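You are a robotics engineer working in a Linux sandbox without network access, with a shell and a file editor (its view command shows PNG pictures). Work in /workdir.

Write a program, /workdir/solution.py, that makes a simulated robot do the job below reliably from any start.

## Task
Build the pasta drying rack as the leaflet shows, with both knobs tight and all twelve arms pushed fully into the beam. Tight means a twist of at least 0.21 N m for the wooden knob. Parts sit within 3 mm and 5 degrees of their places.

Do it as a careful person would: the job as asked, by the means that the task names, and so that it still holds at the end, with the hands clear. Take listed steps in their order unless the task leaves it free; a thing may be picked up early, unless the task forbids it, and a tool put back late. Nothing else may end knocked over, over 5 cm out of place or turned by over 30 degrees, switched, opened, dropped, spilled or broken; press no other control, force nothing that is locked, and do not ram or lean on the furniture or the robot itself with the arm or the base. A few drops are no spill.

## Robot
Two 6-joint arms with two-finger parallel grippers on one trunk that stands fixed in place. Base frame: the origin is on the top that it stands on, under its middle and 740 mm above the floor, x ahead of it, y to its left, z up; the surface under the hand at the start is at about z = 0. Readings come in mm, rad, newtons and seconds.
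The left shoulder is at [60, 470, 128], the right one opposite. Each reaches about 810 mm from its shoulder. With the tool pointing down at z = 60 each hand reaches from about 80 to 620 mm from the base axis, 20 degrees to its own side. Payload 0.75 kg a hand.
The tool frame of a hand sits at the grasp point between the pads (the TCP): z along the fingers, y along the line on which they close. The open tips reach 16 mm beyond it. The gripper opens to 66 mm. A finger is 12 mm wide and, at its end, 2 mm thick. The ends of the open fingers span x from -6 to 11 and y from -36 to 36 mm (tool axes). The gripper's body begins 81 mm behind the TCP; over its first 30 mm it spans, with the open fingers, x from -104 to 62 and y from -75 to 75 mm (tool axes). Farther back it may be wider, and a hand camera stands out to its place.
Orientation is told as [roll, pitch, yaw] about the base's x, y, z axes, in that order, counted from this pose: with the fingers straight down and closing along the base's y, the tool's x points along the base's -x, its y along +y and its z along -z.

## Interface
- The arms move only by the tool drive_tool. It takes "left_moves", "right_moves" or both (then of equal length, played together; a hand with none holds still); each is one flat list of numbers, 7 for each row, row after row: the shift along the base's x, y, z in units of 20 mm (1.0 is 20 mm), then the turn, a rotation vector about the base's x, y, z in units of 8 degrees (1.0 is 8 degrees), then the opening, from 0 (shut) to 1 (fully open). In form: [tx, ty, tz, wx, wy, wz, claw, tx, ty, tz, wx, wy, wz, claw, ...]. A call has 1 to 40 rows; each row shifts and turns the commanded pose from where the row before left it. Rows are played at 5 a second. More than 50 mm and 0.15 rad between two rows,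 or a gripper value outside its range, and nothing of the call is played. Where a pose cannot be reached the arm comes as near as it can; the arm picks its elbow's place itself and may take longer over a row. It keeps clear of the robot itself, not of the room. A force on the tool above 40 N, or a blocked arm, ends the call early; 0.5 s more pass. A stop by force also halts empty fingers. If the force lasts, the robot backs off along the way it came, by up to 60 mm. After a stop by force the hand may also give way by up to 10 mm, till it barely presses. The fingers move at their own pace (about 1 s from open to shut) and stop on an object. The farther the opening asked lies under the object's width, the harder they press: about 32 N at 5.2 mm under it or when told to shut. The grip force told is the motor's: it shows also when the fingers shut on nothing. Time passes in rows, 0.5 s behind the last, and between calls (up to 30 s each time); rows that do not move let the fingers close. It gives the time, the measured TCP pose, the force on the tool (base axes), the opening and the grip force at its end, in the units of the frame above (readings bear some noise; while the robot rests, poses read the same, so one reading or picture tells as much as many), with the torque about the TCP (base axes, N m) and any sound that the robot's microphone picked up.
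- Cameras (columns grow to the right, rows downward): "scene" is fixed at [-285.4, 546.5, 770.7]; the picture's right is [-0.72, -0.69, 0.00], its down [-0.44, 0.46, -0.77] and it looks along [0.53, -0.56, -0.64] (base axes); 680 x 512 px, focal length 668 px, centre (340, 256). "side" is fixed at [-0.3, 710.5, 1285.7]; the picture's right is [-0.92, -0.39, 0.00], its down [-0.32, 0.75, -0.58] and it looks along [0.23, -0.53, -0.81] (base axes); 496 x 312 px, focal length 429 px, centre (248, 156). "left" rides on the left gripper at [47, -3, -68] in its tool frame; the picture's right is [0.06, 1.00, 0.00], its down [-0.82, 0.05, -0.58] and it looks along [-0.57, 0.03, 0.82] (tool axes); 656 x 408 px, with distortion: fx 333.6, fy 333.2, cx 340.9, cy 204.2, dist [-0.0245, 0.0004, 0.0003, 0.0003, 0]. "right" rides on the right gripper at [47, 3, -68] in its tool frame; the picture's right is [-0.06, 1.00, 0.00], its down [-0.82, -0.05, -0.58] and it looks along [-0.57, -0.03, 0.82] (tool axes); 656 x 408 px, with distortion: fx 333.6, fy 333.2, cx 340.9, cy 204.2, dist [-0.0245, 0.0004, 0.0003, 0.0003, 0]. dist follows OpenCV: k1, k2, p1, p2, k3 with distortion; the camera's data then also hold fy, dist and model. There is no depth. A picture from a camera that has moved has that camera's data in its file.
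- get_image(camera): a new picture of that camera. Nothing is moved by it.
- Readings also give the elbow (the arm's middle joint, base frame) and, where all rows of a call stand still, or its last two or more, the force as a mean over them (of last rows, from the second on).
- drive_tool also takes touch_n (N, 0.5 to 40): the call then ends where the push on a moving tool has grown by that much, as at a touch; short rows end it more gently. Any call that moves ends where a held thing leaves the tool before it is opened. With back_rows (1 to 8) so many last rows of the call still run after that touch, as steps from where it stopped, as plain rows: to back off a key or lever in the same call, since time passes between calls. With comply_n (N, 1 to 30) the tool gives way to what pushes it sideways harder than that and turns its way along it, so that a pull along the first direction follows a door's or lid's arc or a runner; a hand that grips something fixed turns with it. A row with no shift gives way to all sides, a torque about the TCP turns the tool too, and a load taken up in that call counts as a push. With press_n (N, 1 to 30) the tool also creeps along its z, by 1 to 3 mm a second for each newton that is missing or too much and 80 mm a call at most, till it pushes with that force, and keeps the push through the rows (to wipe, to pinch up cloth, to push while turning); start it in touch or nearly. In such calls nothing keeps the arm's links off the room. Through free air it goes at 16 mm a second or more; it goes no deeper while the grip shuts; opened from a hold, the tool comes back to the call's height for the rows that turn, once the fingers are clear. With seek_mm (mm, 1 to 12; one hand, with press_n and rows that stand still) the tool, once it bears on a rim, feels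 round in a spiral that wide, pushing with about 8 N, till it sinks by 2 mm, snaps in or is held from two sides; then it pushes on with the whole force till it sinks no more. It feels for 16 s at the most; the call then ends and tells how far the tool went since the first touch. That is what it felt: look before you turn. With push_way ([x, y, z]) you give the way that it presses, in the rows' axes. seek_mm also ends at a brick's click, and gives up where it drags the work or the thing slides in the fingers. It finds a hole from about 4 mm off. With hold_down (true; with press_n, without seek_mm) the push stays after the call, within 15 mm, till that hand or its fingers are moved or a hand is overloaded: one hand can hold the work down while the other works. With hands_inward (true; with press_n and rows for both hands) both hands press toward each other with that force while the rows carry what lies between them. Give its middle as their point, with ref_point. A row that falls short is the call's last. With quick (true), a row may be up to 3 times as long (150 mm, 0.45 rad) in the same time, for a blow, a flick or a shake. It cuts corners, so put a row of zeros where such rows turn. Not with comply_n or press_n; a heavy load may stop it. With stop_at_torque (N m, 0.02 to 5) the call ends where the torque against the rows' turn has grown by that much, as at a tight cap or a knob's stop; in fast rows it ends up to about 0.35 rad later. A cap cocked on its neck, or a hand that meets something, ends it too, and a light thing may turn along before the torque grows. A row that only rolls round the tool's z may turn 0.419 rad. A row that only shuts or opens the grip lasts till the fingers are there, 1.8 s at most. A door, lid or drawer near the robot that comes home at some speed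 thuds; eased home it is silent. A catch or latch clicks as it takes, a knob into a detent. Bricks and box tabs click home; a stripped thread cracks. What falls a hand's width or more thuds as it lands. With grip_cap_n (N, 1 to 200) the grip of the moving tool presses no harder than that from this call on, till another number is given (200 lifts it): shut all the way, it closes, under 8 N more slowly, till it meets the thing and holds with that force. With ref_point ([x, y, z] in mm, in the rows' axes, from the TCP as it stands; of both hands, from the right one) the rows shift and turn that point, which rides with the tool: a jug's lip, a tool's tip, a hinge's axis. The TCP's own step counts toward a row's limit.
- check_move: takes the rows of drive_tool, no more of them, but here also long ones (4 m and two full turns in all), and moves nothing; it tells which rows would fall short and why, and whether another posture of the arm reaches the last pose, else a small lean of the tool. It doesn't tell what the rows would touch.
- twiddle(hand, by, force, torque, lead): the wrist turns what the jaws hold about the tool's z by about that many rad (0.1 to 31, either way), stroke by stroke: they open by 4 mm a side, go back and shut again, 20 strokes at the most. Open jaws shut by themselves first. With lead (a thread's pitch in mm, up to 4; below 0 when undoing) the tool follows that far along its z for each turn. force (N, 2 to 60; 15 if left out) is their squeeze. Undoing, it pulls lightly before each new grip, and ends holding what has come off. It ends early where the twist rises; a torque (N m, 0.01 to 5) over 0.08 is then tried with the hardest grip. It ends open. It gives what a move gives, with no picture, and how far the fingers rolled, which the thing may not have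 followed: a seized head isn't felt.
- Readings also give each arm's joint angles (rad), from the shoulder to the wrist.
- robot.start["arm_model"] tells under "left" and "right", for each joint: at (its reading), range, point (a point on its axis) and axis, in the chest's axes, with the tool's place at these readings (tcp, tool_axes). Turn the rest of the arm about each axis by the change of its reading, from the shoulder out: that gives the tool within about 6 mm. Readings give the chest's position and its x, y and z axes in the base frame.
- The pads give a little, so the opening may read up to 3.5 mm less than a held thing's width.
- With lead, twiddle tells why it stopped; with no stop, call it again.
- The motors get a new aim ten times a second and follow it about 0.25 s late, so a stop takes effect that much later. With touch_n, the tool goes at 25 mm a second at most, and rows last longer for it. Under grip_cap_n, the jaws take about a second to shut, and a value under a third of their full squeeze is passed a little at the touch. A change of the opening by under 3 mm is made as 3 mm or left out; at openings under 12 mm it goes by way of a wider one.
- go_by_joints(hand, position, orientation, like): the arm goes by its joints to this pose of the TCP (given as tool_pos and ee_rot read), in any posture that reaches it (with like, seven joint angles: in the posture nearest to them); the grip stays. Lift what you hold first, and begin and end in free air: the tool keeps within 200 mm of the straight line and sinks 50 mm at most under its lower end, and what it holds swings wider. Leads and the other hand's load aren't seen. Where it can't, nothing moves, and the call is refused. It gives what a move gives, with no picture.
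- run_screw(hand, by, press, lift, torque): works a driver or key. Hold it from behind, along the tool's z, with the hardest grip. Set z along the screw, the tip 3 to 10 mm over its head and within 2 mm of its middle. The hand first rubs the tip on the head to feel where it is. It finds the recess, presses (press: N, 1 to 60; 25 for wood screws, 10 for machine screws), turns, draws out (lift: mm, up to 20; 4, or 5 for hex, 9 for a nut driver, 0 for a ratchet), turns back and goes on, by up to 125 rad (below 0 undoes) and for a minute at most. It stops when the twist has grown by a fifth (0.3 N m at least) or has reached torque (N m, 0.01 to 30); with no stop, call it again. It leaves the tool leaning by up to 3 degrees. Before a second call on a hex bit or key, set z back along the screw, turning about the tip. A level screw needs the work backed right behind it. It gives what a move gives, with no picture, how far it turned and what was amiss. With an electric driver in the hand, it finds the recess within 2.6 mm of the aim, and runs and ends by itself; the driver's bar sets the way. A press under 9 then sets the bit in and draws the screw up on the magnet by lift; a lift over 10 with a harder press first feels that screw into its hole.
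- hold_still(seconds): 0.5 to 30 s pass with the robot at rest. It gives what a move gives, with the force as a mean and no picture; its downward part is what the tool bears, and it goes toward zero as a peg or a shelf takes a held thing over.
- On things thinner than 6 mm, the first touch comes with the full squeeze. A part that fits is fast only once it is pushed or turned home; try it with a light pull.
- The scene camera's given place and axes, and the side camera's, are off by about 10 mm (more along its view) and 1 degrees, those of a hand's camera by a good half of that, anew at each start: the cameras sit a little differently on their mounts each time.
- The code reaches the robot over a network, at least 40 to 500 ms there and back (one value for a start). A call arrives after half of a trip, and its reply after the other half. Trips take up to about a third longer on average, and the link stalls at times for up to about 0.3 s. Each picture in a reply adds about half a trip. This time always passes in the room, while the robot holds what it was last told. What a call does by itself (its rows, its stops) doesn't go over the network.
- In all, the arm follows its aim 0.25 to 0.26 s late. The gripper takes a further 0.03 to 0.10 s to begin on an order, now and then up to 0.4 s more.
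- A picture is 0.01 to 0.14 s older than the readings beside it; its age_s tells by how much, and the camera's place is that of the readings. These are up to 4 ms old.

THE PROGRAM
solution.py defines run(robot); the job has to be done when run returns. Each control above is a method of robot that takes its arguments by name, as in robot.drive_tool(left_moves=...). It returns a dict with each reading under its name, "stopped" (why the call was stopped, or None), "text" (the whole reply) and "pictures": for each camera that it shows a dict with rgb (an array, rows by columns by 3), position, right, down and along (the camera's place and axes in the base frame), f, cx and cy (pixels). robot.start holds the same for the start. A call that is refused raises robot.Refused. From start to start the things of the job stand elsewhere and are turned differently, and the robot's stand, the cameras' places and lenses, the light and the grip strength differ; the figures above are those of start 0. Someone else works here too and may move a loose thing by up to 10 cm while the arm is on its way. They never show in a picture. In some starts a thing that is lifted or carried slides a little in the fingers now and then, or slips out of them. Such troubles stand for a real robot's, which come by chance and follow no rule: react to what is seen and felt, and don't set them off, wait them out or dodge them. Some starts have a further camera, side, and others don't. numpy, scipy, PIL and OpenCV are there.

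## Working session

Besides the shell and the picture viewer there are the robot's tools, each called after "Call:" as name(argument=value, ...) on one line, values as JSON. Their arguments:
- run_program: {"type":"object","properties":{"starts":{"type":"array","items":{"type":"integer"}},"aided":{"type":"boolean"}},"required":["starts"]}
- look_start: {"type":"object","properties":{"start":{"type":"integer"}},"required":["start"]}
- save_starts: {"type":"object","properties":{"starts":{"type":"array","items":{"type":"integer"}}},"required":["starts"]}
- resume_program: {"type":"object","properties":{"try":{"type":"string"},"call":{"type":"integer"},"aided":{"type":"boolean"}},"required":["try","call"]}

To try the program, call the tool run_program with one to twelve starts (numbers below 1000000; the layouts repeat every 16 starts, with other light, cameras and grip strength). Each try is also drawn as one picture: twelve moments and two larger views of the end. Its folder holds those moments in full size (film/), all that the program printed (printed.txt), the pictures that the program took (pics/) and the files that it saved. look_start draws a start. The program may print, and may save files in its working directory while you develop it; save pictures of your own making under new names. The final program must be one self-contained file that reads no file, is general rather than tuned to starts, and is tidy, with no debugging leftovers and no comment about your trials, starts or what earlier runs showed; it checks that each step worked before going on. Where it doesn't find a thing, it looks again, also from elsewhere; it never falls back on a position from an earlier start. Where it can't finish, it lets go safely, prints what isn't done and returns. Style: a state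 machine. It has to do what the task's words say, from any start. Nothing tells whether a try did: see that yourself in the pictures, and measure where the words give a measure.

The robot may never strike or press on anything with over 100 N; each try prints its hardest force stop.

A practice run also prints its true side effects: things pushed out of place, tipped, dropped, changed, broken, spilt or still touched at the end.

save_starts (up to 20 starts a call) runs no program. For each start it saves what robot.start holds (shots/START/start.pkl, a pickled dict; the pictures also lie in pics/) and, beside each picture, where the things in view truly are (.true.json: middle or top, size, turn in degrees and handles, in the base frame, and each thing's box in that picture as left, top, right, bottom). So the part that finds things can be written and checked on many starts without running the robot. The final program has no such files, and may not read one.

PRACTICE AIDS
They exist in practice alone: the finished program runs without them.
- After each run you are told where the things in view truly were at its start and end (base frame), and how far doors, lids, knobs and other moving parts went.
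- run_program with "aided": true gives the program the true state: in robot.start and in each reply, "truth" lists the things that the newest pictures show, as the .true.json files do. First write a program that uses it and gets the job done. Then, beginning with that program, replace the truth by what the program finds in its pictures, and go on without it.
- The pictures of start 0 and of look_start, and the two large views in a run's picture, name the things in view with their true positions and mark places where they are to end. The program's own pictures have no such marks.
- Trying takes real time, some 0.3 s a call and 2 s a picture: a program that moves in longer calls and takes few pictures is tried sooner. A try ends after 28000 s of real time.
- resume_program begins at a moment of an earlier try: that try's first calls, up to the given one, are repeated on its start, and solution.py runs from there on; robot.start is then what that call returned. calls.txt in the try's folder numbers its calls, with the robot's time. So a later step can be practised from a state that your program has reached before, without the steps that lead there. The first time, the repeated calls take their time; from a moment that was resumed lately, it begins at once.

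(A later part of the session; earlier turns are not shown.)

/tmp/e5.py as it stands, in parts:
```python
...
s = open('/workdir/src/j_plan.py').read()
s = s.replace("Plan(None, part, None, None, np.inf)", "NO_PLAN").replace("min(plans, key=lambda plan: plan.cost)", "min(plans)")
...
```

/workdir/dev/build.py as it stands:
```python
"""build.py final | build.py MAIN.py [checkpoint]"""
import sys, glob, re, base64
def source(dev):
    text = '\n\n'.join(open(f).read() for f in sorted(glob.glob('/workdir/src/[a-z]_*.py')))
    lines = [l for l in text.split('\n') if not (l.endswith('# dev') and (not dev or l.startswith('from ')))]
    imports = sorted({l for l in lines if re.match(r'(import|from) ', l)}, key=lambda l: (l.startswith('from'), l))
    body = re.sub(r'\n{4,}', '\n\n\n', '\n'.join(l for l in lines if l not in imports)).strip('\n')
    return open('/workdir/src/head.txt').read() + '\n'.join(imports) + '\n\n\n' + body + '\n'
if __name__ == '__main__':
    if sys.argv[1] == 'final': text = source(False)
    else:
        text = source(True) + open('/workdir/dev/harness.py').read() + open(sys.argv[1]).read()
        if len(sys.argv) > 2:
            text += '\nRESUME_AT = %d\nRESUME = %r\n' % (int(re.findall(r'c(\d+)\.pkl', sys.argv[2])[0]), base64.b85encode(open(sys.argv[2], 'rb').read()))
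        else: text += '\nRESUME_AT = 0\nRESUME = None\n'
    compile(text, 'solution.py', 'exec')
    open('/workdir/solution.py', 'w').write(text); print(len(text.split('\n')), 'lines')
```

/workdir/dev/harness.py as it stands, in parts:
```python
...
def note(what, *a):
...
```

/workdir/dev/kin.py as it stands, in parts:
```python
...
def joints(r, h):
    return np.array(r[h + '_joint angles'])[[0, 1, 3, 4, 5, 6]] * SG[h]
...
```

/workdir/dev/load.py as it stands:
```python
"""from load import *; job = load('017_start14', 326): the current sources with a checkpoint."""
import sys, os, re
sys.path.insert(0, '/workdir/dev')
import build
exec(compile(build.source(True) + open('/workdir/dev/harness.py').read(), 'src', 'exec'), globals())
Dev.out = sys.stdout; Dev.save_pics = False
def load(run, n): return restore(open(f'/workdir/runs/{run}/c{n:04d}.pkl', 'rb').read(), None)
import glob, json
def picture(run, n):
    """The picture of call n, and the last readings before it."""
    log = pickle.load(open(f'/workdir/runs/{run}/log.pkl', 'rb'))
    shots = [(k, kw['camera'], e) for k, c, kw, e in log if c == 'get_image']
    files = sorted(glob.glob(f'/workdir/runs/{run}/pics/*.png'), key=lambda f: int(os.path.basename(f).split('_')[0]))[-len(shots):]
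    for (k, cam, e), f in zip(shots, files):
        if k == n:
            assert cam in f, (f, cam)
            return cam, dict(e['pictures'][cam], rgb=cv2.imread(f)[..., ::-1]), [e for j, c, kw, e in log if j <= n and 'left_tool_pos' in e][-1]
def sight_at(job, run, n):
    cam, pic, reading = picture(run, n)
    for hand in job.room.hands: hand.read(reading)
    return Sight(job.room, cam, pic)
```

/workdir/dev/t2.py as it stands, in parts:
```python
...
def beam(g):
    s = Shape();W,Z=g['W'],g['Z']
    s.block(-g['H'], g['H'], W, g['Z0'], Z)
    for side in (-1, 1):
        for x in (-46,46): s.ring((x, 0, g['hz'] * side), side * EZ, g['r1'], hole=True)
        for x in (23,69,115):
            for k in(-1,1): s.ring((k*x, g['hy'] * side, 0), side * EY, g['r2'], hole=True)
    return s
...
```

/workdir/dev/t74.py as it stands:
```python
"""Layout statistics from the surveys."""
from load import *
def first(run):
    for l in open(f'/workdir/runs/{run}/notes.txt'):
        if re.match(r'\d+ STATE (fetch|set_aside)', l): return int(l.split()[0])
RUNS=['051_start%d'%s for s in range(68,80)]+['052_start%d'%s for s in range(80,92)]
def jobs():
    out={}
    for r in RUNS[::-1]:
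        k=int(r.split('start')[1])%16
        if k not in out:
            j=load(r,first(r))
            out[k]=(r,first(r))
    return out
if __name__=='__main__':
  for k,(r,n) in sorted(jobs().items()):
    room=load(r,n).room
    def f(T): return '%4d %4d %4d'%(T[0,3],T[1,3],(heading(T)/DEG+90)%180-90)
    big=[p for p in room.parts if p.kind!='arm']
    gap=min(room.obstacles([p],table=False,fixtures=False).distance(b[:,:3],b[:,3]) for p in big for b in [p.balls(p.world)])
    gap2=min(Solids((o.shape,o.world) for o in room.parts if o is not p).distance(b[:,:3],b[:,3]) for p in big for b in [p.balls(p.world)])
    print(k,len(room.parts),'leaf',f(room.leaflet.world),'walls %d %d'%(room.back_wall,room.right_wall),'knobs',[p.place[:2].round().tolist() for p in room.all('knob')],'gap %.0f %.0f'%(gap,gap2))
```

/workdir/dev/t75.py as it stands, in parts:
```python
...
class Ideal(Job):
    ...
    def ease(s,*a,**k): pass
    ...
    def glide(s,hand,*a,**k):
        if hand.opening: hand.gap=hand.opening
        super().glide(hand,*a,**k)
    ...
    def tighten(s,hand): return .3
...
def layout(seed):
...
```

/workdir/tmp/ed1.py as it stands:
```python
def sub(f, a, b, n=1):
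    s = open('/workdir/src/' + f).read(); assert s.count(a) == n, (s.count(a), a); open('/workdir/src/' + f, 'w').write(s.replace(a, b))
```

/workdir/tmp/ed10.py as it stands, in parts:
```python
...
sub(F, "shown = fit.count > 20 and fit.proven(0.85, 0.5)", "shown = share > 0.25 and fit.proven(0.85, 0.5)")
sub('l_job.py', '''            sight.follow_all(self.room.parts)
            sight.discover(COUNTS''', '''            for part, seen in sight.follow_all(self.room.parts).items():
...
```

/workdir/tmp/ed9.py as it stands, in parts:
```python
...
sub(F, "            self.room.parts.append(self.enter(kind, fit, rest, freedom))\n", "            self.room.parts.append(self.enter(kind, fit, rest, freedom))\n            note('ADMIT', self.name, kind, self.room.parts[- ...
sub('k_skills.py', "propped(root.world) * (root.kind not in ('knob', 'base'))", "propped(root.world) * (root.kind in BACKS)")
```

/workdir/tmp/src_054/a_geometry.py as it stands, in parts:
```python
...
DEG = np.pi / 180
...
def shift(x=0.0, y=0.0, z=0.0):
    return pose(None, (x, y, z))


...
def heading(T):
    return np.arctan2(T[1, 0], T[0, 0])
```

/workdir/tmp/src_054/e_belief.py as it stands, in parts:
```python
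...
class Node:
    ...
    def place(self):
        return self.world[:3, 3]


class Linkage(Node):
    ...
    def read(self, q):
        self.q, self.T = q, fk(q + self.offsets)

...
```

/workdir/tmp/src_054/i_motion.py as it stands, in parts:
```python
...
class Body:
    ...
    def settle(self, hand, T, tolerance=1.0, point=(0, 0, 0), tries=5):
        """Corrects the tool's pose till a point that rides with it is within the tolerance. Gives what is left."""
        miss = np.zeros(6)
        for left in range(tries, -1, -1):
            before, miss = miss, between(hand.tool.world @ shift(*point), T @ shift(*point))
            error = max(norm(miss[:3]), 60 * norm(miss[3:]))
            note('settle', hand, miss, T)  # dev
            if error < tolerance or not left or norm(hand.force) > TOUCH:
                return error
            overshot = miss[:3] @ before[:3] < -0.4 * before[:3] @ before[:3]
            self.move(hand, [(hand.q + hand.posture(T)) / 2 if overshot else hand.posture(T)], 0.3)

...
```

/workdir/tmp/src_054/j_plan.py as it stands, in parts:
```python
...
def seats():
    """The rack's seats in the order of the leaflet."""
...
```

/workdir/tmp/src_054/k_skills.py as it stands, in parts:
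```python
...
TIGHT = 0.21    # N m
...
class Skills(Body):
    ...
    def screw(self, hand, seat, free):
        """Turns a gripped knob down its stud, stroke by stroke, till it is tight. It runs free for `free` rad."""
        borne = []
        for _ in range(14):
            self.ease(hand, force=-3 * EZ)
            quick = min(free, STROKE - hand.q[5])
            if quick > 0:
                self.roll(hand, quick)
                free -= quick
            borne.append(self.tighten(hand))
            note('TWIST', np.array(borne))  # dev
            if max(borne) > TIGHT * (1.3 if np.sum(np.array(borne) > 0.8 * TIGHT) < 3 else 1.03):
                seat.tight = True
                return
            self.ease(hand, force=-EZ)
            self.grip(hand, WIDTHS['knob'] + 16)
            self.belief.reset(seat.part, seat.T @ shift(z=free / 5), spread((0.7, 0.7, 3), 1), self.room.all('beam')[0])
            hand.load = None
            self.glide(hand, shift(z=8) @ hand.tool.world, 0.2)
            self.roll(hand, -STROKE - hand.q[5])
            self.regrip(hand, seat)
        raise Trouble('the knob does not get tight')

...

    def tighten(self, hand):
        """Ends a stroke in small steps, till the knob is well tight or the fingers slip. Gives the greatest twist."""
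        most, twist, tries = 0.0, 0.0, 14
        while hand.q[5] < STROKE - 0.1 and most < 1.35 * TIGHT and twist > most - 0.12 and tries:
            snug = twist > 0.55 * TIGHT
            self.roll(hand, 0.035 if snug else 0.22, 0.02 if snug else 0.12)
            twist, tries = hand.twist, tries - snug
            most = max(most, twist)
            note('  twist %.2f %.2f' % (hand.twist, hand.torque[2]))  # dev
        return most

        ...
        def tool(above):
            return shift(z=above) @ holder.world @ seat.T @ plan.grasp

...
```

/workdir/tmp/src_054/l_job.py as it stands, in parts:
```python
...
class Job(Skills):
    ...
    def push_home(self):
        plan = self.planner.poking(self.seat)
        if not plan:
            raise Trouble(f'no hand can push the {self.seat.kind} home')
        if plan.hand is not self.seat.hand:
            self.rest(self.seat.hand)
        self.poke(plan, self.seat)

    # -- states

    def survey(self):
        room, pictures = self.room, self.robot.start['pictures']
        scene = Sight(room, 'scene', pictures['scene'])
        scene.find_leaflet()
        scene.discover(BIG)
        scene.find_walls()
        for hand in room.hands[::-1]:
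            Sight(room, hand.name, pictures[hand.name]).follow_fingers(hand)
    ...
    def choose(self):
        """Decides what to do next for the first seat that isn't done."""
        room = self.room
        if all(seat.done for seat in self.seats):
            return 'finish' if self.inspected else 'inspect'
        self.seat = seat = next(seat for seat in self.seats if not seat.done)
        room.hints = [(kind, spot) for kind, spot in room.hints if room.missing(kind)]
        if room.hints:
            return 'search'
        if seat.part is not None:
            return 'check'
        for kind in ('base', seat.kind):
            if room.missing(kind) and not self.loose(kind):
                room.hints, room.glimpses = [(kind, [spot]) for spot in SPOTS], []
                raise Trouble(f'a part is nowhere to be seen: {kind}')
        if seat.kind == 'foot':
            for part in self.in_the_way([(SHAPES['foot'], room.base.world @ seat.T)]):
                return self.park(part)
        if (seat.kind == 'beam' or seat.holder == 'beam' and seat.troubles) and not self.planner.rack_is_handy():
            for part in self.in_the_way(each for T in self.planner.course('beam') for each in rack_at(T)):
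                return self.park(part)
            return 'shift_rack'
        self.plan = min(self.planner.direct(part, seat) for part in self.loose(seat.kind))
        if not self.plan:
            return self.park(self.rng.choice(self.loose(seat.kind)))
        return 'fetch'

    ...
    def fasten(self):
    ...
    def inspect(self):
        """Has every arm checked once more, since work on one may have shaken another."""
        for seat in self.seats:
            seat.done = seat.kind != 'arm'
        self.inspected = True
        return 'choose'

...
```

```bash
cd /workdir; grep -c . tmp/lay1.txt; grep FAIL tmp/lay1.txt | cut -c1-200 | head -30; cat dev/t75.py; cat tmp/ed1.py; cat dev/e26.py; cat dev/harness.py | head -80
```

```text
44
14 FAIL aside 1 26s {"('choose', 4, 'no hand can take the beam', <load.Plan object at 0x7ff7152e81a0>)": 8}
"""t75 FROM TO: the state machine on shuffled layouts with ideal motion and sight; shows planning dead ends."""
import load as L
from load import *
import t74, collections, time
from multiprocessing import Pool
SRC=[v for k,v in sorted(t74.jobs().items()) if k!=13]
ROOMS=[load(*v).room for v in SRC]
class Fit_:
    proof=1; ends=[]
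    def proven(s,*a): return True
class Ideal(Job):
    def put(s,hand,q): hand.linkage.read(np.array(q)); hand.course=hand.q.copy(); hand.aim=hand.q.copy()
    def move(s,hand,path,speed=1.,force=None,point=None):
        if not np.isfinite(np.array(path)).all(): raise Trouble('NAN path')
        if leeway(np.array(path)).min()<-0.03: s.events.append((s.state,s.seat.kind,'limit %.2f'%leeway(np.array(path)).min()))
        s.put(hand,within_limits(path[-1]))
    def ease(s,*a,**k): pass
    def roll(s,hand,angle,pace=0): s.put(hand,hand.q+angle*np.eye(6)[5])
    def grip(s,hand,o): hand.opening=o; hand.gap=o or hand.width-1
    def go(s,hand,goal):
        if hand.opening: hand.gap=hand.opening
        super().go(hand,goal)
    def glide(s,hand,*a,**k):
        if hand.opening: hand.gap=hand.opening
        super().glide(hand,*a,**k)
    def look(s,hand,doubted=None): return {p:True for p in s.room.parts}
    def unsettle(s): pass
    def slide_in(s,e): s.bear(e,(0,0,-e.depth)); return True
    slide_home=slide_in
    def tighten(s,hand): return .3
    def find_rack(s,hand): pass
    def face(s,*a,**k):
        ok=super().face(*a,**k)
        if not ok: s.events.append((s.state,s.seat.kind,'no vantage'))
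        return ok
    def readings(s,seat):
        next(super().readings(seat),None); yield 0.
    def search(s):
        s.room.hints=[]; s.room.parts=list(s.everything); return 'choose'
def layout(seed):
    rng=np.random.default_rng(seed)
    while True:
        job=load(*SRC[rng.integers(len(SRC))]); job.__class__=Ideal; room=job.room
        old,room.parts,room.trays=room.parts,[],[]
        tray_solids=Solids()
        def jit(T,mm,deg): return shift(*T[:3,3]+np.r_[rng.normal(0,mm,2),0])@pose(rz(rng.normal(0,deg)*DEG)@T[:3,:3])
        def level(p): return pose(rz(heading(p.world)),(*p.place[:2],0))@shift(z=RESTS[p.kind][0][2,3])
        def clear(p,fix):
            b=p.balls(p.world)
            return min(Solids((o.shape,o.world) for o in room.parts).distance(b[:,:3],b[:,3]),tray_solids.distance(b[:,:3],b[:,3]))>16 and room.fixtures().distance(b[:,:3],b[:,3])>fix and b[:,0].min()>5 and b[:,1].max()<350
        arms=[p for p in old if p.kind=='arm']; ok=True
        for side,group in ((1,arms[:6]),(-1,arms[6:])):
            for _ in range(200):
                o=[p for p in ROOMS[rng.integers(len(ROOMS))].all('arm') if p.place[1]*side>0]
                T=level(o[0]); T[:2,3]=np.mean([p.place[:2] for p in o],0); T=jit(T,15,5)
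                for i,p in enumerate(group): p.T=T@shift(0,40*i-100)
                if all(clear(p,8) for p in group): break
            else: ok=False
            room.parts+=group; tray_solids.box((-45,-120,-19),(45,120,0),T)
        for kind in ('base','post','beam','foot','knob'):
            for i,p in enumerate(q for q in old if q.kind==kind):
                for _ in range(150):
                    o=sorted(ROOMS[rng.integers(len(ROOMS))].all(kind),key=lambda q:q.place[1])[i]
                    p.T=jit(level(o),*{'knob':(60,0),'foot':(45,25),'beam':(35,15)}.get(kind,(20,5)))
                    if clear(p,12): break
                else: ok=False
                room.parts.append(p)
        if ok: break
    for p in room.parts: p.fit=Fit_()
    room.find_trays(); room.hints=[]; job.everything=list(room.parts); job.events=[]; job.state='choose'
    for s in job.seats: s.troubles=[]; s.detours=0
    for h in room.hands: job.put(h,h.home)
    return job
def one(seed):
    cv2.setNumThreads(1); t=time.time(); states=[]
    def hook(what,*a):
        if what=='STATE': states.append(a[0])
        if os.environ.get('V') and what in('STATE','TROUBLE'): print(what,*a)
        if what=='TROUBLE': job.events.append((job.state,job.seats.index(job.seat),str(a[0]), job.plan and (job.plan.part.kind, job.plan.part.place.round().tolist())))
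    L.note=hook; job=layout(seed)
    import io,contextlib
    try:
        with contextlib.redirect_stdout(sys.stdout if os.environ.get('V') else io.StringIO()): job.run()
    except Exception: job.events.append(traceback.format_exc()[-400:])
    return '%d %s aside %d %.0fs %s'%(seed,'ok' if all(s.done for s in job.seats) else 'FAIL',states.count('set_aside'),time.time()-t,dict(collections.Counter(map(str,job.events))))
if __name__=='__main__':
    seeds=range(*map(int,sys.argv[1:3])) if ',' not in sys.argv[1] else [int(v) for v in sys.argv[1].split(',') if v]
    with Pool(int(os.environ.get('P',2))) as pool:
        for line in pool.imap_unordered(one,seeds): print(line,flush=True)
def sub(f, a, b, n=1):
    s = open('/workdir/src/' + f).read(); assert s.count(a) == n, (s.count(a), a); open('/workdir/src/' + f, 'w').write(s.replace(a, b))
def main(robot, job):
    job = job or Job(robot)
    try: job.run()
    finally: print([(i, t[:50]) for i, s in enumerate(job.seats) for t in s.troubles[:4]], 'mends', sum(s.mends for s in job.seats))

# ================= dev harness
import pickle, time, sys, io, base64, zlib, traceback, types, os
np.set_printoptions(precision=2, suppress=True, linewidth=200)
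class Dev:
    out = None; n = 0; log = []; view = None; im = None; truth = []; save_pics = True
def say(*a):
    if Dev.out is None: Dev.out = open('notes.txt', 'w')
    print(Dev.n, *a, file=Dev.out, flush=True)
def flush_picture():
    if Dev.im is not None and Dev.save_pics:
        cv2.imwrite('v%04d_%s.jpg' % (Dev.at, Dev.view.name), Dev.im[..., ::-1], [cv2.IMWRITE_JPEG_QUALITY, 92])
    Dev.im = None
def paint(v, fit, good=(0, 255, 0)):
    if Dev.view is not v or Dev.im is None:
        flush_picture(); Dev.view = v; Dev.at = Dev.n
        Dev.im = cv2.resize((255 * (v.rgb / 255.) ** .75).astype(np.uint8), None, fx=1.5, fy=1.5, interpolation=cv2.INTER_CUBIC)
    if fit.count:
        for (u, w), h in zip(v.project(apply(fit.T, fit.outline.points)), fit.hit):
            cv2.circle(Dev.im, (int(round((u + .5) * 1.5 - .5)), int(round((w + .5) * 1.5 - .5))), 1, good if h > .3 else (255, 0, 0), -1)
def six(xi): return '[%.1f %.1f %.1f | %.1f %.1f %.1f]' % (*xi[:3], *(np.asarray(xi[3:]) / DEG))
def note(what, *a):
    if what == 'follow':
        v, part, fit, T, steady, wider = a
        paint(v, fit, (0, 255, 0) if steady else (255, 160, 0))
        say('  follow', v.name, part.kind, part.index.start // 6, 'n%d s%.2f p%.2f e%.2f' % (fit.count, fit.support, fit.proof, min(fit.ends, default=9)), 'ok' if steady else 'NO', 'WIDER' * bool(wider), six(between(T, fit.T)),
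            'chi %.0f' % v.belief.surprise(v.camera, part, fit, v.noise(part.kind, T)) if fit.count else '')
    elif what == 'fingers':
        v, hand, fit, T = a; paint(v, fit, (0, 200, 255))
        say('  fingers', hand.name, 'n%d s%.2f' % (fit.count, fit.support), six(between(T, fit.T)))
    elif what == 'candidate':
        v, kind, fit, rest, image = a; v.stats = ''; ok = fit.count and v.convincing(kind, fit, image) and (v.stands_out(kind, fit.T, image) or abs(rest[2, 3] - 45) < 2)
        if ok: paint(v, fit, (255, 255, 255))
        if fit.support > .7: say('  candidate', v.name, kind, rest[:3, 3].round(), 's%.2f p%.2f fill %.2f %s share %.2f' % (fit.support, fit.proof, v.filled(kind, fit.T, image), v.stats, v.share(SHAPES[kind], fit.T)[1]), 'FOUND' * bool(ok))
    elif what == 'settle':
        hand, miss, T = a; say('  settle', hand.name, six(np.r_[T[:3, :3] @ miss[:3], T[:3, :3] @ miss[3:]]))
    elif what == 'checkpoint': checkpoint(*a)
    else: say(what, *a)
class Pick(pickle.Pickler):
    def persistent_id(s, o):
        if isinstance(o, Rec): return 'robot'
        if isinstance(o, (type, types.FunctionType)) and globals().get(o.__name__) is o and o.__module__ == Dev.__module__: return o.__name__
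def checkpoint(job, tag=''):
    b = io.BytesIO(); Pick(b, 1).dump(job)
    open('c%04d.pkl' % Dev.n, 'wb').write(zlib.compress(b.getvalue()))
def restore(blob, robot):
    class Un(pickle.Unpickler):
        def persistent_load(s, k): return robot if k == 'robot' else globals()[k]
    return Un(io.BytesIO(zlib.decompress(blob))).load()
class Rec:
    def __init__(s, robot):
        s.robot = robot; s.start = robot.start; s.Refused = robot.Refused; s.add('start', {}, robot.start)
    def add(s, n, kw, r):
        e = {k: v for k, v in r.items() if k != 'pictures'}
        e['pictures'] = {c: dict(p, rgb=None) for c, p in r.get('pictures', {}).items()}
        Dev.log.append((Dev.n, n, kw, e))
        if r.get('truth'): Dev.truth = r['truth']
    def __getattr__(s, n):
        def f(**kw):
            Dev.n += 1
            r = getattr(s.robot, n)(**kw); s.add(n, kw, r)
            if n == 'get_image': say('picture', kw['camera']); return r
            hs = [h for h in ('left', 'right') if h + '_moves' in kw or kw.get('hand') == h]
            extra = [l for l in r['text'].split('\n') if not l.startswith(('left_', 'right_', 'clock', 'chest', 'truth')) and 'joints allow' not in l]
            say(n, {k: (len(v) // 7 if 'moves' in k else np.round(v, 2).tolist() if isinstance(v, (list, float)) else v) for k, v in kw.items()}, 't%.1f' % r['clock'],
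                *['p%s F%s M%s gap%.1f' % (r[h + '_tool_pos'], r[h + '_ft_force'], r[h + '_torque'], r[h + '_finger_gap']) for h in hs], ' / '.join(extra)[:600])
            return r
        return f
def run(robot):
    Dev.n = RESUME_AT
    robot = Rec(robot); t = time.time()
    try:
        main(robot, restore(base64.b85decode(RESUME), robot) if RESUME else None)
    except Exception:
        say(traceback.format_exc()); print(traceback.format_exc()[-700:])
    finally:
        flush_picture(); pickle.dump(Dev.log, open('log.pkl', 'wb'))
        print('calls', Dev.n, 'real %.0f s, cpu %.0f s' % (time.time() - t, time.process_time()))
```

```bash
cd /workdir; for s in 94 96; do grep -B28 "TROUBLE something keeps" runs/054_start$s/notes.txt | grep -E "settle|TROUBLE" | cut -c1-90; done; cd dev; V=1 P=1 python3 - <<'E' 2>&1 | tail -12
import t75
from load import *
job=t75.layout(14)
for p in job.room.parts:
    if p.kind!='arm': print(p.kind,p.place.round(),round(heading(p.world)/DEG))
print([ (T[:2,3].round(), round(heading(T)/DEG), round(l), round(h)) for T,l,h in job.room.trays], job.room.back_wall, job.room.right_wall, job.room.leaflet.place.round())
E
```

```text
33   settle right [0.9 0.3 -1.5 | -0.1 0.2 0.2]
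34   settle right [-1.9 -0.7 -1.2 | -0.2 0.2 0.2]
35   settle right [-0.4 0.7 1.3 | 0.2 -0.2 -0.1]
36   settle right [1.9 -0.1 -0.2 | 0.3 -0.0 -0.1]
37   settle right [1.6 -0.5 -1.7 | 0.1 0.0 -0.1]
38   settle right [-1.3 2.7 3.8 | 0.2 -0.1 0.3]
38 TROUBLE something keeps the fingers from the post
265   settle left [-2.1 -1.6 0.0 | 0.3 -0.1 -0.3]
268   settle left [1.7 0.3 -0.9 | -0.3 -0.0 -0.0]
269   settle left [-0.7 1.9 -0.4 | 0.5 0.2 0.0]
270   settle left [0.6 -1.2 1.9 | -0.2 -0.2 0.3]
271   settle left [0.4 -2.9 1.7 | -0.5 -0.2 -0.3]
272   settle left [-1.3 2.1 -2.2 | 0.1 -0.0 -0.0]
273   settle left [-0.1 3.7 -2.2 | 0.3 0.2 0.4]
273 TROUBLE something keeps the fingers from the beam
base [329. -51.  15.] 10
post [ 289. -238.   15.] 3
post [316.  43.  15.] 6
beam [669. 178.  13.] 74
foot [ 277. -307.   15.] 17
foot [118. 159.  15.] 98
knob [ 605. -494.   11.] -90
knob [ 430. -400.   11.] -90
[(array([526., 141.]), 65, -20, 220), (array([ 292., -542.]), -89, -20, 220)] 756.0 -688.0 [ 543. -203.   -0.]
```

```bash
cd /workdir; grep -E "STATE|TROUBLE|TWIST|CHECK" runs/052_start80/notes.txt | awk '/knob/{f=1} f' | cut -c1-130 | head -50; grep -B14 "TWIST.*0.52" runs/054_start97/notes.txt | grep -E "twist|TWIST" | head -8
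```

```text
312 STATE set_aside knob 5
329 STATE choose knob 5
329 STATE fetch knob 5
338 STATE insert knob 5
370 STATE fasten knob 5
373 TWIST [0.]
384 TWIST [0. 0.]
395 TWIST [0. 0. 0.]
406 TWIST [0. 0. 0. 0.]
417 TWIST [0. 0. 0. 0. 0.]
428 TWIST [0. 0. 0. 0. 0. 0.]
442 TWIST [0.   0.   0.   0.   0.   0.   0.06]
458 TWIST [0.   0.   0.   0.   0.   0.   0.06 0.34]
461 STATE check knob 5
463 CHECK knob False [0.0 0.0 0.0 | 0.0 0.0 0.0] short 0.0 +- 4.1 False
466 CHECK knob None [0.0 0.0 0.0 | 0.0 0.0 0.0] short 0.0 +- 4.1 None
469 CHECK knob False [-0.1 -0.1 21.3 | -0.5 -3.9 -0.0] short 21.3 +- 1.2 False
472 CHECK knob False [-0.1 0.1 20.4 | -2.2 -2.9 -0.0] short 20.4 +- 1.3 False
472 TROUBLE the knob is not in its seat
472 STATE recover knob 5
475 STATE choose knob 5
475 STATE search knob 5
477 STATE choose knob 5
477 STATE search knob 5
479 STATE choose knob 5
479 STATE search knob 5
481 STATE choose knob 5
481 STATE search knob 5
483 STATE choose knob 5
483 STATE set_aside knob 5
504 STATE choose knob 5
504 STATE fetch knob 5
513 STATE insert knob 5
520 TROUBLE the beam is not where it should be
520 STATE recover knob 5
533 STATE choose knob 5
533 STATE search knob 5
536 STATE choose knob 5
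536 STATE search knob 5
538 STATE choose knob 5
538 STATE search knob 5
540 STATE choose knob 5
540 STATE search knob 5
542 STATE choose knob 5
542 STATE fetch knob 5
550 STATE insert knob 5
554 TROUBLE the beam is not where it should be
554 STATE recover knob 5
567 STATE choose knob 5
567 STATE search knob 5
644   twist 0.52 0.45
644 TWIST [0.   0.   0.   0.   0.   0.   0.13 0.13 0.27 0.52]
```

```bash
cd /workdir; for d in runs/04[6-9]_start* runs/05[124]_start*; do [ -f $d/notes.txt ] && grep -h "CHECK beam" $d/notes.txt | awk -v d=${d#runs/} '{s=s" "$3":"$(NF-4)"/"$(NF-1)} END{if(NR>1) print d, s}'; done; grep -h "CHECK beam" runs/04[6-9]_start*/notes.txt runs/05[124]_start*/notes.txt | wc -l; grep -h "CHECK beam" runs/05[24]_start*/notes.txt | cut -c1-100 | head -24; sed -n '/^456 /,/^463 /p' runs/052_start80/notes.txt | grep -v residual | cut -c1-170; ls runs/052_start80/v046*
```

```text
047_start46  beam:short/3.0 beam:short/3.0 beam:short/3.0 beam:short/3.0
047_start55  beam:short/3.0 beam:short/3.0 beam:1.4/p0.97
048_start20  beam:short/3.0 beam:3.4/p0.88 beam:short/3.0 beam:6.9/p0.51 beam:short/3.0 beam:5.7/p0.85 beam:short/3.0 beam:short/3.0 beam:short/3.0 beam:3.7/p0.87 beam:short/3.0 beam:short/3.0 beam:short/3.0 beam:3.9/p0.85 beam:short/3.0 beam:short/3.0 beam:short/3.0 beam:5.4/p0.52 beam:short/3.0 beam:5.9/p0.51
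048_start22  beam:2.1/p0.96 beam:0.2/p0.98
048_start24  beam:2.2/p0.95 beam:0.0/p0.98
049_start29  beam:2.1/p0.96 beam:0.3/p0.95
054_start93  beam:2.1/p0.98 beam:0.1/p0.97
94
312 CHECK beam True [-0.4 0.2 1.7 | -0.3 0.2 0.4] short 1.7 +- 0.5 p0.88 e0.96
306 CHECK beam True [0.7 0.3 1.4 | -0.6 -0.0 0.2] short 1.4 +- 0.4 p0.98 e0.92
337 CHECK beam True [-1.7 -0.8 1.7 | -0.1 -0.1 1.2] short 1.7 +- 0.5 p0.97 e1.00
277 CHECK beam True [0.4 -0.4 0.8 | -0.4 -0.1 0.6] short 0.8 +- 0.5 p0.98 e0.86
340 CHECK beam True [0.7 -1.8 0.4 | -0.1 0.3 -0.4] short 0.4 +- 0.5 p0.97 e1.00
288 CHECK beam True [0.1 -2.2 1.0 | -0.3 -0.1 0.1] short 1.0 +- 0.5 p0.96 e1.00
296 CHECK beam True [0.0 -0.4 0.4 | -0.3 -0.1 0.0] short 0.4 +- 0.5 p1.00 e1.00
308 CHECK beam True [-1.3 0.6 1.9 | -0.7 -0.1 0.3] short 1.9 +- 0.5 p1.00 e1.00
279 CHECK beam True [-0.2 -2.2 1.7 | -0.4 0.1 -0.2] short 1.7 +- 0.5 p0.98 e0.93
329 CHECK beam True [0.4 -1.8 0.6 | -0.2 -0.1 -1.2] short 0.6 +- 0.5 p0.98 e1.00
329 CHECK beam True [1.3 -0.5 1.8 | 0.2 0.1 1.1] short 1.8 +- 0.4 p0.95 e0.97
307 CHECK beam True [-1.3 1.0 1.6 | 0.4 0.1 1.2] short 1.6 +- 0.4 p0.94 e1.00
308 CHECK beam True [1.0 -0.8 1.8 | -0.5 -0.1 -0.3] short 1.8 +- 0.4 p0.99 e1.00
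289 CHECK beam True [0.9 -0.8 0.9 | -0.4 -0.0 1.2] short 0.9 +- 0.5 p1.00 e0.97
286 CHECK beam True [0.8 -1.0 1.5 | -0.3 0.1 1.2] short 1.5 +- 0.5 p0.99 e0.91
297 CHECK beam True [1.0 -0.7 0.3 | -0.3 0.2 1.2] short 0.3 +- 0.4 p0.96 e0.88
354 CHECK beam True [-0.7 -0.2 1.7 | -0.5 0.0 0.8] short 1.7 +- 0.4 p0.99 e0.91
335 CHECK beam True [-0.1 -0.3 2.1 | 0.2 0.1 0.4] short 2.1 +- 0.4 p0.98 e1.00
338 CHECK beam True [-0.4 -0.6 0.1 | 0.0 -0.1 0.8] short 0.1 +- 0.5 p0.97 e1.00
304 CHECK beam True [-0.8 -0.8 1.4 | -0.5 -0.3 -0.1] short 1.4 +- 0.5 p0.96 e0.75
328 CHECK beam True [1.1 -1.3 1.0 | -0.4 -0.2 0.0] short 1.0 +- 0.5 p0.97 e0.75
345 CHECK beam True [0.3 -0.6 1.9 | -0.5 0.1 -0.8] short 1.9 +- 0.4 p0.92 e0.91
296 CHECK beam True [-0.7 -1.0 0.5 | -0.3 0.0 0.3] short 0.5 +- 0.6 p0.97 e0.92
393 CHECK beam True [-0.8 -0.8 0.9 | -0.3 0.0 1.2] short 0.9 +- 0.5 p0.99 e1.00
456 drive_tool {'right_moves': 2} t806.6 p[277.3, -74.3, 278.6] F[1.7, 3.0, 2.3] M[0.28, -0.16, 0.2] gap26.0 
456   twist 0.21 0.20
457 drive_tool {'right_moves': 2} t807.8 p[277.2, -74.4, 278.6] F[1.3, 0.6, 0.6] M[0.33, -0.18, 0.29] gap26.0 
457   twist 0.28 0.29
458 drive_tool {'right_moves': 2} t809.0 p[277.2, -74.3, 278.6] F[1.7, 0.5, 0.4] M[0.28, -0.14, 0.33] gap26.0 
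458   twist 0.34 0.33
458 TWIST [0.   0.   0.   0.   0.   0.   0.06 0.34]
459 drive_tool {'right_moves': 4} t810.6 p[276.7, -75.3, 279.8] F[-8.4, -14.6, -8.5] M[0.47, -0.26, -0.05] gap26.0 
460 drive_tool {'right_moves': 1} t811.8 p[275.9, -74.1, 279.8] F[-0.2, 0.4, -1.6] M[-0.13, 0.21, 0.04] gap42.0 
461 drive_tool {'right_moves': 5} t813.6 p[276.6, -72.9, 301.2] F[-8.1, -17.2, -13.9] M[0.3, -0.16, -0.04] gap42.1 
461 STATE check knob 5
462 drive_tool {'left_moves': 6} t815.9 p[245.1, 6.0, 308.8] F[-5.9, 10.0, -7.0] M[-0.24, -0.24, 0.13] gap65.9 
463 picture left
runs/052_start80/v0463_left.jpg
runs/052_start80/v0466_right.jpg
runs/052_start80/v0469_left.jpg
```

```bash
cd /workdir; python3 - <<'E'
exec(open('tmp/ed1.py').read())
sub('i_motion.py', '''        """Corrects the tool's pose till a point that rides with it is within the tolerance. Gives what is left."""
        miss = np.zeros(6)
        for left in range(tries, -1, -1):
''', '''        """Corrects the tool's pose till a point that rides with it is within the tolerance. Gives what is left.

        Friction can make the joints hunt, so the tolerance grows with each try."""
        miss = np.zeros(6)
        for used in range(tries + 1):
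''')
sub('i_motion.py', "if error < tolerance or not left or", "if error < tolerance * (1 + 0.3 * used) or used == tries or")
sub('k_skills.py', '''        borne = []
''', '''        borne = [0.0]
''')
sub('k_skills.py', "borne.append(self.tighten(hand))", "borne.append(self.tighten(hand, wary=borne[-1] > TIGHT))")
sub('k_skills.py', "def tighten(self, hand):", "def tighten(self, hand, wary):")
sub('k_skills.py', "snug = twist > 0.55 * TIGHT", "snug = wary or twist > 0.55 * TIGHT")
sub('l_job.py', '''        if seat.kind == 'foot':
            self.push_home()
        return 'check'
''', '''        if seat.kind == 'foot':
            self.push_home()
        if seat.kind == 'knob':
            self.doubt('beam')
        return 'choose'
''')
sub('l_job.py', '''        for seat in self.seats:
            seat.done = seat.kind != 'arm'
        self.inspected = True
''', '''        self.doubt('arm')
        self.inspected = True
''')
sub('l_job.py', '''    # -- states
''', '''    def doubt(self, kind):
        """Has the seats of a kind checked once more."""
        for seat in self.seats:
            seat.done &= seat.kind != kind

    # -- states
''')
sub('l_job.py', '''"""Has every arm checked once more, since work on one may have shaken another."""''', '''"""Work on one arm may have shaken another."""''')
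E
sed -i 's/def tighten(s,hand)/def tighten(s,hand,wary)/' dev/t75.py
cat > dev/e40.py <<'E'
def main(robot, job):
    plain = job.let_go
    def lifted(hand, seat):
        job.let_go = plain
        job.ease(hand)
        job.glide(hand, shift(0, 0, 27) @ hand.tool.world, 0.2)
        job.glide(hand, shift(0, 1, -2) @ hand.tool.world, 0.2)
        del job.let_go
        plain(hand, seat)
    entry, seat = job.entry, job.seat
    job.let_go = lifted
    job.state = job.fasten()
    for _ in range(14):
        note('checkpoint', job); note('STATE', job.state, job.seat.kind)
        if job.state in ('fetch', 'set_aside', 'search'): break
        try: job.state = getattr(job, job.state)()
        except Trouble as t: note('TROUBLE', t); print(t); job.seat.troubles.append(str(t)); job.state = 'recover'
    print(job.state, [s.done for s in job.seats[:7]])
E
grep -E "STATE fasten knob 5" runs/054_start9[358]/notes.txt
```

```text
runs/054_start93/notes.txt:362 STATE fasten knob 5
runs/054_start95/notes.txt:355 STATE fasten knob 5
runs/054_start98/notes.txt:419 STATE fasten knob 5
```

```bash
cd /workdir; python3 dev/build.py dev/e40.py runs/054_start93/c0362.pkl
```

```text
2691 lines
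```

Call:
resume_program(try="054_start93", call=362)

```text
start 93: the program ran to its end; ended at 781 s after 94 calls; force stops 0; side effects: none; picture: runs/055_start93/film.png
truly, at the start (base frame, mm): rack base middle [363.0, -169.0, 15.0], turned -87.0 degrees; cross foot middle [297.0, -1.0, 15.0], turned 174.0 degrees; rack post middle [373.0, -64.0, 15.0], turned -92.0 degrees; cross foot middle [353.0, -252.0, 15.0], turned 173.0 degrees; rack post middle [327.0, -332.0, 15.0], turned -100.0 degrees; rack beam middle [122.0, -65.0, 13.0], turned 174.0 degrees; drying arm middle [291.0, 161.0, 19.0], turned -74.0 degrees; drying arm middle [330.0, 171.0, 19.0], turned -74.0 degrees; drying arm middle [368.0, 182.0, 19.0], turned -74.0 degrees; drying arm middle [407.0, 193.0, 19.0], turned -74.0 degrees; drying arm middle [445.0, 204.0, 19.0], turned -74.0 degrees; drying arm middle [484.0, 215.0, 19.0], turned -74.0 degrees; drying arm middle [289.0, -607.0, 19.0], turned -86.0 degrees; drying arm middle [329.0, -604.0, 19.0], turned -86.0 degrees; drying arm middle [369.0, -602.0, 19.0], turned -86.0 degrees; drying arm middle [409.0, -599.0, 19.0], turned -86.0 degrees
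truly, at the end (base frame, mm): rack base middle [230.0, -88.0, 15.0], turned -86.0 degrees; cross foot middle [335.0, -80.0, 15.0], turned 94.0 degrees; rack post middle [185.0, -91.0, 139.0], turned -86.0 degrees; cross foot middle [126.0, -96.0, 15.0], turned -86.0 degrees; rack post middle [276.0, -84.0, 139.0], turned 5.0 degrees; rack beam middle [231.0, -88.0, 243.0], turned -87.0 degrees; drying arm middle [291.0, 161.0, 19.0], turned -74.0 degrees; drying arm middle [330.0, 171.0, 19.0], turned -74.0 degrees; drying arm middle [368.0, 182.0, 19.0], turned -74.0 degrees; drying arm middle [407.0, 193.0, 19.0], turned -74.0 degrees; drying arm middle [445.0, 204.0, 19.0], turned -74.0 degrees; drying arm middle [484.0, 215.0, 19.0], turned -74.0 degrees; drying arm middle [289.0, -607.0, 19.0], turned -86.0 degrees; drying arm middle [329.0, -604.0, 19.0], turned -86.0 degrees; drying arm middle [369.0, -602.0, 19.0], turned -86.0 degrees; drying arm middle [409.0, -599.0, 19.0], turned -86.0 degrees
fetch [True, True, True, True, True, True, False]
calls 456 real 152 s, cpu 3 s
```

```bash
cd /workdir; awk '/TWIST/{b=""} {b=b"\n"$0} END{print b}' runs/055_start93/notes.txt | grep -E "TWIST|STATE|CHECK|TROUBLE|drive_tool" | cut -c1-135 | head -50
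```

```text
446 TWIST [0.   0.   0.   0.   0.   0.   0.   0.23 0.31]
447 drive_tool {'right_moves': 1} t769.4 p[278.6, -93.4, 277.0] F[0.5, 0.2, -1.5] M[-0.06, 0.22, 0.04] gap26.2 
448 drive_tool {'right_moves': 7} t771.4 p[279.1, -92.7, 300.2] F[-10.0, -16.7, -16.3] M[0.28, -0.21, 0.0] gap26.2 
449 drive_tool {'right_moves': 1} t772.3 p[279.0, -91.8, 298.2] F[-6.6, -11.5, -8.9] M[0.31, -0.03, 0.06] gap26.2 
450 drive_tool {'right_moves': 1} t773.1 p[278.9, -91.8, 298.1] F[2.0, 4.9, 2.5] M[0.03, 0.0, -0.02] gap26.2 
451 drive_tool {'right_moves': 1} t774.8 p[278.9, -91.7, 298.1] F[-3.8, -6.0, -5.4] M[0.16, -0.1, 0.01] gap48.1 
452 drive_tool {'right_moves': 5} t776.4 p[279.7, -91.9, 320.8] F[-9.0, -17.7, -14.2] M[0.26, -0.12, 0.01] gap48.1 
452 STATE choose knob
452 STATE check beam
453 drive_tool {'left_moves': 4} t778.2 p[198.0, -7.2, 282.3] F[4.0, -8.8, -2.4] M[-0.29, 0.0, -0.05] gap66.0 
454 CHECK beam True [0.7 -1.6 0.1 | -0.3 0.1 -1.6] short 0.1 +- 0.5 p1.00 e0.91
454 STATE choose beam
454 STATE check knob
455 drive_tool {'left_moves': 4} t780.4 p[239.8, -7.3, 299.0] F[-3.9, 7.4, -1.0] M[-0.19, 0.07, -0.06] gap66.0 
456 CHECK knob True [-0.1 -0.1 -0.9 | 0.8 0.1 0.0] short -0.9 +- 0.5 p1.00 e9.00
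456 STATE choose knob
456 STATE fetch knob
```

```bash
cd /workdir; sed -i 's/shift(0, 0, 27)/shift(0, 0, 32)/; s/shift(0, 1, -2)/shift(0, 2, -5)/' dev/e40.py; python3 dev/build.py dev/e40.py runs/054_start93/c0362.pkl
```

```text
2691 lines
```

Call:
resume_program(try="054_start93", call=362)

```text
start 93: the program ran to its end; ended at 776 s after 89 calls; force stops 0; side effects: none; picture: runs/056_start93/film.png
truly, at the start (base frame, mm): rack base middle [363.0, -169.0, 15.0], turned -87.0 degrees; cross foot middle [297.0, -1.0, 15.0], turned 174.0 degrees; rack post middle [373.0, -64.0, 15.0], turned -92.0 degrees; cross foot middle [353.0, -252.0, 15.0], turned 173.0 degrees; rack post middle [327.0, -332.0, 15.0], turned -100.0 degrees; rack beam middle [122.0, -65.0, 13.0], turned 174.0 degrees; drying arm middle [291.0, 161.0, 19.0], turned -74.0 degrees; drying arm middle [330.0, 171.0, 19.0], turned -74.0 degrees; drying arm middle [368.0, 182.0, 19.0], turned -74.0 degrees; drying arm middle [407.0, 193.0, 19.0], turned -74.0 degrees; drying arm middle [445.0, 204.0, 19.0], turned -74.0 degrees; drying arm middle [484.0, 215.0, 19.0], turned -74.0 degrees; drying arm middle [289.0, -607.0, 19.0], turned -86.0 degrees; drying arm middle [329.0, -604.0, 19.0], turned -86.0 degrees; drying arm middle [369.0, -602.0, 19.0], turned -86.0 degrees; drying arm middle [409.0, -599.0, 19.0], turned -86.0 degrees
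truly, at the end (base frame, mm): rack base middle [230.0, -88.0, 15.0], turned -86.0 degrees; cross foot middle [335.0, -80.0, 15.0], turned 94.0 degrees; rack post middle [185.0, -91.0, 139.0], turned -86.0 degrees; cross foot middle [126.0, -96.0, 15.0], turned -86.0 degrees; rack post middle [276.0, -84.0, 139.0], turned 4.0 degrees; rack beam middle [231.0, -88.0, 243.0], turned -86.0 degrees; drying arm middle [291.0, 161.0, 19.0], turned -74.0 degrees; drying arm middle [330.0, 171.0, 19.0], turned -74.0 degrees; drying arm middle [368.0, 182.0, 19.0], turned -74.0 degrees; drying arm middle [407.0, 193.0, 19.0], turned -74.0 degrees; drying arm middle [445.0, 204.0, 19.0], turned -74.0 degrees; drying arm middle [484.0, 215.0, 19.0], turned -74.0 degrees; drying arm middle [289.0, -607.0, 19.0], turned -86.0 degrees; drying arm middle [329.0, -604.0, 19.0], turned -86.0 degrees; drying arm middle [369.0, -602.0, 19.0], turned -86.0 degrees; drying arm middle [409.0, -599.0, 19.0], turned -86.0 degrees
fetch [True, True, True, True, True, True, False]
calls 451 real 148 s, cpu 4 s
```

```bash
cd /workdir; awk '/TWIST/{b=""} {b=b"\n"$0} END{print b}' runs/056_start93/notes.txt | grep -E "TWIST|STATE|CHECK|TROUBLE" | cut -c1-110 | head -40
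```

```text
441 TWIST [0.   0.   0.   0.   0.   0.   0.   0.19 0.32]
447 STATE choose knob
447 STATE check beam
449 CHECK beam True [0.9 -2.1 -0.0 | -0.4 0.1 -0.3] short -0.0 +- 0.5 p1.00 e0.90
449 STATE choose beam
449 STATE check knob
451 CHECK knob True [-0.5 -0.1 -0.4 | -0.1 -0.2 0.0] short -0.4 +- 0.5 p1.00 e9.00
451 STATE choose knob
451 STATE fetch knob
```

```bash
cd /workdir; sed -n '/^442 /,/^447 /p' runs/056_start93/notes.txt | grep drive_tool | cut -c1-110; sed -i 's/shift(0, 0, 32)/shift(0, 0, 38)/; s/job.glide(hand, shift(0, 2, -5) @ hand.tool.world, 0.2)/job.glide(hand, hand.tool.world @ pose(rx(0.03)), 0.2); job.glide(hand, shift(0, 0, -9) @ hand.tool.world, 0.2)/' dev/e40.py; python3 dev/build.py dev/e40.py runs/054_start93/c0362.pkl
```

```text
442 drive_tool {'right_moves': 4} t764.0 p[277.9, -91.7, 275.9] F[-5.3, -9.1, -4.4] M[0.36, -0.2, 0.06] gap26.
443 drive_tool {'right_moves': 8} t766.2 p[278.2, -90.8, 304.4] F[-6.3, -10.8, -12.4] M[0.11, -0.2, -0.03] gap
444 drive_tool {'right_moves': 4} t767.7 p[278.3, -88.8, 299.5] F[9.1, 15.4, 5.4] M[-0.09, 0.07, 0.06] gap26.2
445 drive_tool {'right_moves': 1} t768.5 p[278.4, -89.3, 298.9] F[-4.2, -9.3, -10.0] M[0.16, -0.18, 0.04] gap2
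446 drive_tool {'right_moves': 1} t769.8 p[278.1, -89.8, 299.1] F[-6.7, -11.8, -11.0] M[0.27, -0.11, 0.01] gap
447 drive_tool {'right_moves': 6} t771.7 p[277.6, -91.6, 331.0] F[3.6, 6.9, 4.2] M[-0.22, 0.16, 0.01] gap48.1 
2691 lines
```

Call:
resume_program(try="054_start93", call=362)

```text
start 93: the program ran to its end; ended at 813 s after 103 calls; force stops 0; side effects: none; picture: runs/057_start93/film.png
truly, at the start (base frame, mm): rack base middle [363.0, -169.0, 15.0], turned -87.0 degrees; cross foot middle [297.0, -1.0, 15.0], turned 174.0 degrees; rack post middle [373.0, -64.0, 15.0], turned -92.0 degrees; cross foot middle [353.0, -252.0, 15.0], turned 173.0 degrees; rack post middle [327.0, -332.0, 15.0], turned -100.0 degrees; rack beam middle [122.0, -65.0, 13.0], turned 174.0 degrees; drying arm middle [291.0, 161.0, 19.0], turned -74.0 degrees; drying arm middle [330.0, 171.0, 19.0], turned -74.0 degrees; drying arm middle [368.0, 182.0, 19.0], turned -74.0 degrees; drying arm middle [407.0, 193.0, 19.0], turned -74.0 degrees; drying arm middle [445.0, 204.0, 19.0], turned -74.0 degrees; drying arm middle [484.0, 215.0, 19.0], turned -74.0 degrees; drying arm middle [289.0, -607.0, 19.0], turned -86.0 degrees; drying arm middle [329.0, -604.0, 19.0], turned -86.0 degrees; drying arm middle [369.0, -602.0, 19.0], turned -86.0 degrees; drying arm middle [409.0, -599.0, 19.0], turned -86.0 degrees
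truly, at the end (base frame, mm): rack base middle [230.0, -88.0, 15.0], turned -86.0 degrees; cross foot middle [335.0, -80.0, 15.0], turned 95.0 degrees; rack post middle [184.0, -91.0, 139.0], turned -86.0 degrees; cross foot middle [126.0, -96.0, 15.0], turned -86.0 degrees; rack post middle [282.0, -83.0, 161.0], turned 2.0 degrees; rack beam middle [228.0, -89.0, 261.0], turned -88.0 degrees; drying arm middle [291.0, 161.0, 19.0], turned -74.0 degrees; drying arm middle [330.0, 171.0, 19.0], turned -74.0 degrees; drying arm middle [368.0, 182.0, 19.0], turned -74.0 degrees; drying arm middle [407.0, 193.0, 19.0], turned -74.0 degrees; drying arm middle [445.0, 204.0, 19.0], turned -74.0 degrees; drying arm middle [484.0, 215.0, 19.0], turned -74.0 degrees; drying arm middle [289.0, -607.0, 19.0], turned -86.0 degrees; drying arm middle [329.0, -604.0, 19.0], turned -86.0 degrees; drying arm middle [369.0, -602.0, 19.0], turned -86.0 degrees; drying arm middle [409.0, -599.0, 19.0], turned -86.0 degrees
the beam is not in its seat
search [True, True, True, True, False, False, False]
calls 465 real 200 s, cpu 5 s
```

```bash
cd /workdir; awk '/TWIST/{b=""} {b=b"\n"$0} END{print b}' runs/057_start93/notes.txt | grep -E "TWIST|STATE|CHECK|TROUBLE" | cut -c1-110 | head -40
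```

```text
444 TWIST [0.   0.   0.   0.   0.   0.   0.   0.2  0.29]
451 STATE choose knob
451 STATE check beam
453 CHECK beam False [0.0 0.0 0.0 | 0.0 0.0 0.0] short 0.0 +- 3.0 False
456 CHECK beam None [0.0 0.0 0.0 | 0.0 0.0 0.0] short 0.0 +- 3.0 None
459 CHECK beam None [-0.0 0.0 9.1 | 0.0 0.0 0.0] short 9.1 +- 3.0 None
462 CHECK beam None [-1.3 -0.8 19.0 | 0.0 -1.8 -0.3] short 19.0 +- 1.1 None
462 TROUBLE the beam is not in its seat
462 STATE recover beam
465 STATE choose beam
465 STATE search beam
```

```bash
cd /workdir; cat > src/head.txt <<'E'
"""Builds the pasta drying rack in the order of its leaflet: two feet and two posts into the base, the beam onto the
posts' studs, two knobs down tight, then six arms into either side of the beam.

The joints are soft and their readings are off, so the hands are led by sight. The parts' edges are fitted to the
pictures, and one Kalman filter keeps track of the parts, the cameras and the errors of the joints. One hand carries
a part while the other watches from the side. Lengths are in mm, angles in rad and forces in N unless said otherwise.

The state machine is the class Job, at the end:

    survey -> choose -> fetch -> insert -> fasten -> choose -> check -> choose ... -> inspect ... -> finish

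    search       looks, also from elsewhere, for a part that is missing or has moved
    set_aside    lays a part where it is out of the way or can be taken better
    shift_rack   slides the rack to where both hands reach all of it
    mend         pushes home or tightens a part that did not pass its check
    recover      follows any trouble: empties the hands safely and finds the rack again
"""
E
python3 dev/build.py final; python3 - <<'E'
import ast,collections,re
src=open('/workdir/solution.py').read(); t=ast.parse(src)
loads=collections.Counter(); defs=collections.defaultdict(list)
for n in ast.walk(t):
    if isinstance(n,ast.Name):
        if isinstance(n.ctx,ast.Load): loads[n.id]+=1
        else: defs[n.id].append(n.lineno)
    elif isinstance(n,ast.Attribute):
        if isinstance(n.ctx,ast.Load): loads[n.attr]+=1
        else: defs[n.attr].append(n.lineno)
    elif isinstance(n,(ast.FunctionDef,ast.ClassDef)): defs[n.name].append(n.lineno)
    elif isinstance(n,ast.Constant) and isinstance(n.value,str): loads[n.value]+=1
    elif isinstance(n,ast.alias): defs[n.asname or n.name].append(0)
print('unused',[k for k in defs if not loads[k]])
for f in ast.walk(t):
    if isinstance(f,ast.FunctionDef):
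        l={n.id for n in ast.walk(f) if isinstance(n,ast.Name) and isinstance(n.ctx,ast.Load)}
        s={n.id for n in ast.walk(f) if isinstance(n,ast.Name) and isinstance(n.ctx,ast.Store)}|{a.arg for a in f.args.args+f.args.kwonlyargs}
        if s-l-{'_','self'}: print(f.name,s-l-{'_','self'})
import builtins
allargs={a.arg for n in ast.walk(t) if isinstance(n,ast.arguments) for a in n.args+n.kwonlyargs+[x for x in (n.vararg,n.kwarg) if x]}
print('undefined',{n.id for n in ast.walk(t) if isinstance(n,ast.Name)}-set(defs)-allargs-set(dir(builtins)))
print([ (i+1,len(l)) for i,l in enumerate(src.split('\n')) if len(l)>120].__len__(), 'lines >120;', max(map(len,src.split('\n'))))
print(re.findall(r'.*(?:note\(|# dev|print\(|open\().*',src))
E
grep -n "self.steer(\|self.ease(\|self.drive(\|\.rows(\|speed=0.12" solution.py | cut -c1-150; grep -c . tmp/lay1.txt; grep FAIL tmp/lay1.txt | cut -c1-220
```

```text
2580 lines
unused ['wrap', '__lt__', '__bool__']
undefined {'refusal', 'trouble'}
49 lines >120; 137
["                print(f'The {hand.name} hand is not clear yet: {trouble}.')", "            print(f'Given up, since {self.seat.troubles[-1]}. Not fitted: {counts}.')", "            print('The rack is built.')"]
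1454:        least = max(len(hand.rows(aims[hand], speed, 3)) for hand in aims) if len(aims) > 1 else 0
1455:        self.drive({hand: hand.rows(aims[hand], speed, least) for hand in aims})
1459:        self.steer({hand: hand.aims(path, force, point)}, speed)
1464:        self.steer({hand: hand.easing(force) for hand in hands}, 0.25)
1480:    def press(self, hand, T, force=(0, 0, 0), point=(0, 0, 0), speed=0.12):
1502:        self.drive({hand: [hand.row(turn=turn)] * count})
1506:        self.drive({hand: [hand.row()]})
2056:        self.ease(hand)
2107:    def bear(self, entry, place, tilt=(0, 0, 0), force=(0, 0, 0), speed=0.12):
2145:        self.bear(entry, (*entry.offset()[:2], place[2] + 3 + entry.yielded), speed=0.12)
2189:            self.ease(hand, force=-3 * EZ)
2198:            self.ease(hand, force=-EZ)
2237:        self.ease(hand, force=-1.5 * EZ * (seat.kind == 'knob'))
159
14 FAIL aside 1 26s {"('choose', 4, 'no hand can take the beam', <load.Plan object at 0x7ff7152e81a0>)": 8}
92 FAIL aside 0 3s {"('insert', 3, 'the post cannot be led in with this grasp', ('post', [309.0, 75.0, 75.0]))": 8}
103 FAIL aside 2 45s {"('choose', 18, 'no hand can take the arm', <load.Plan object at 0x7ff7152e81a0>)": 8}
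```

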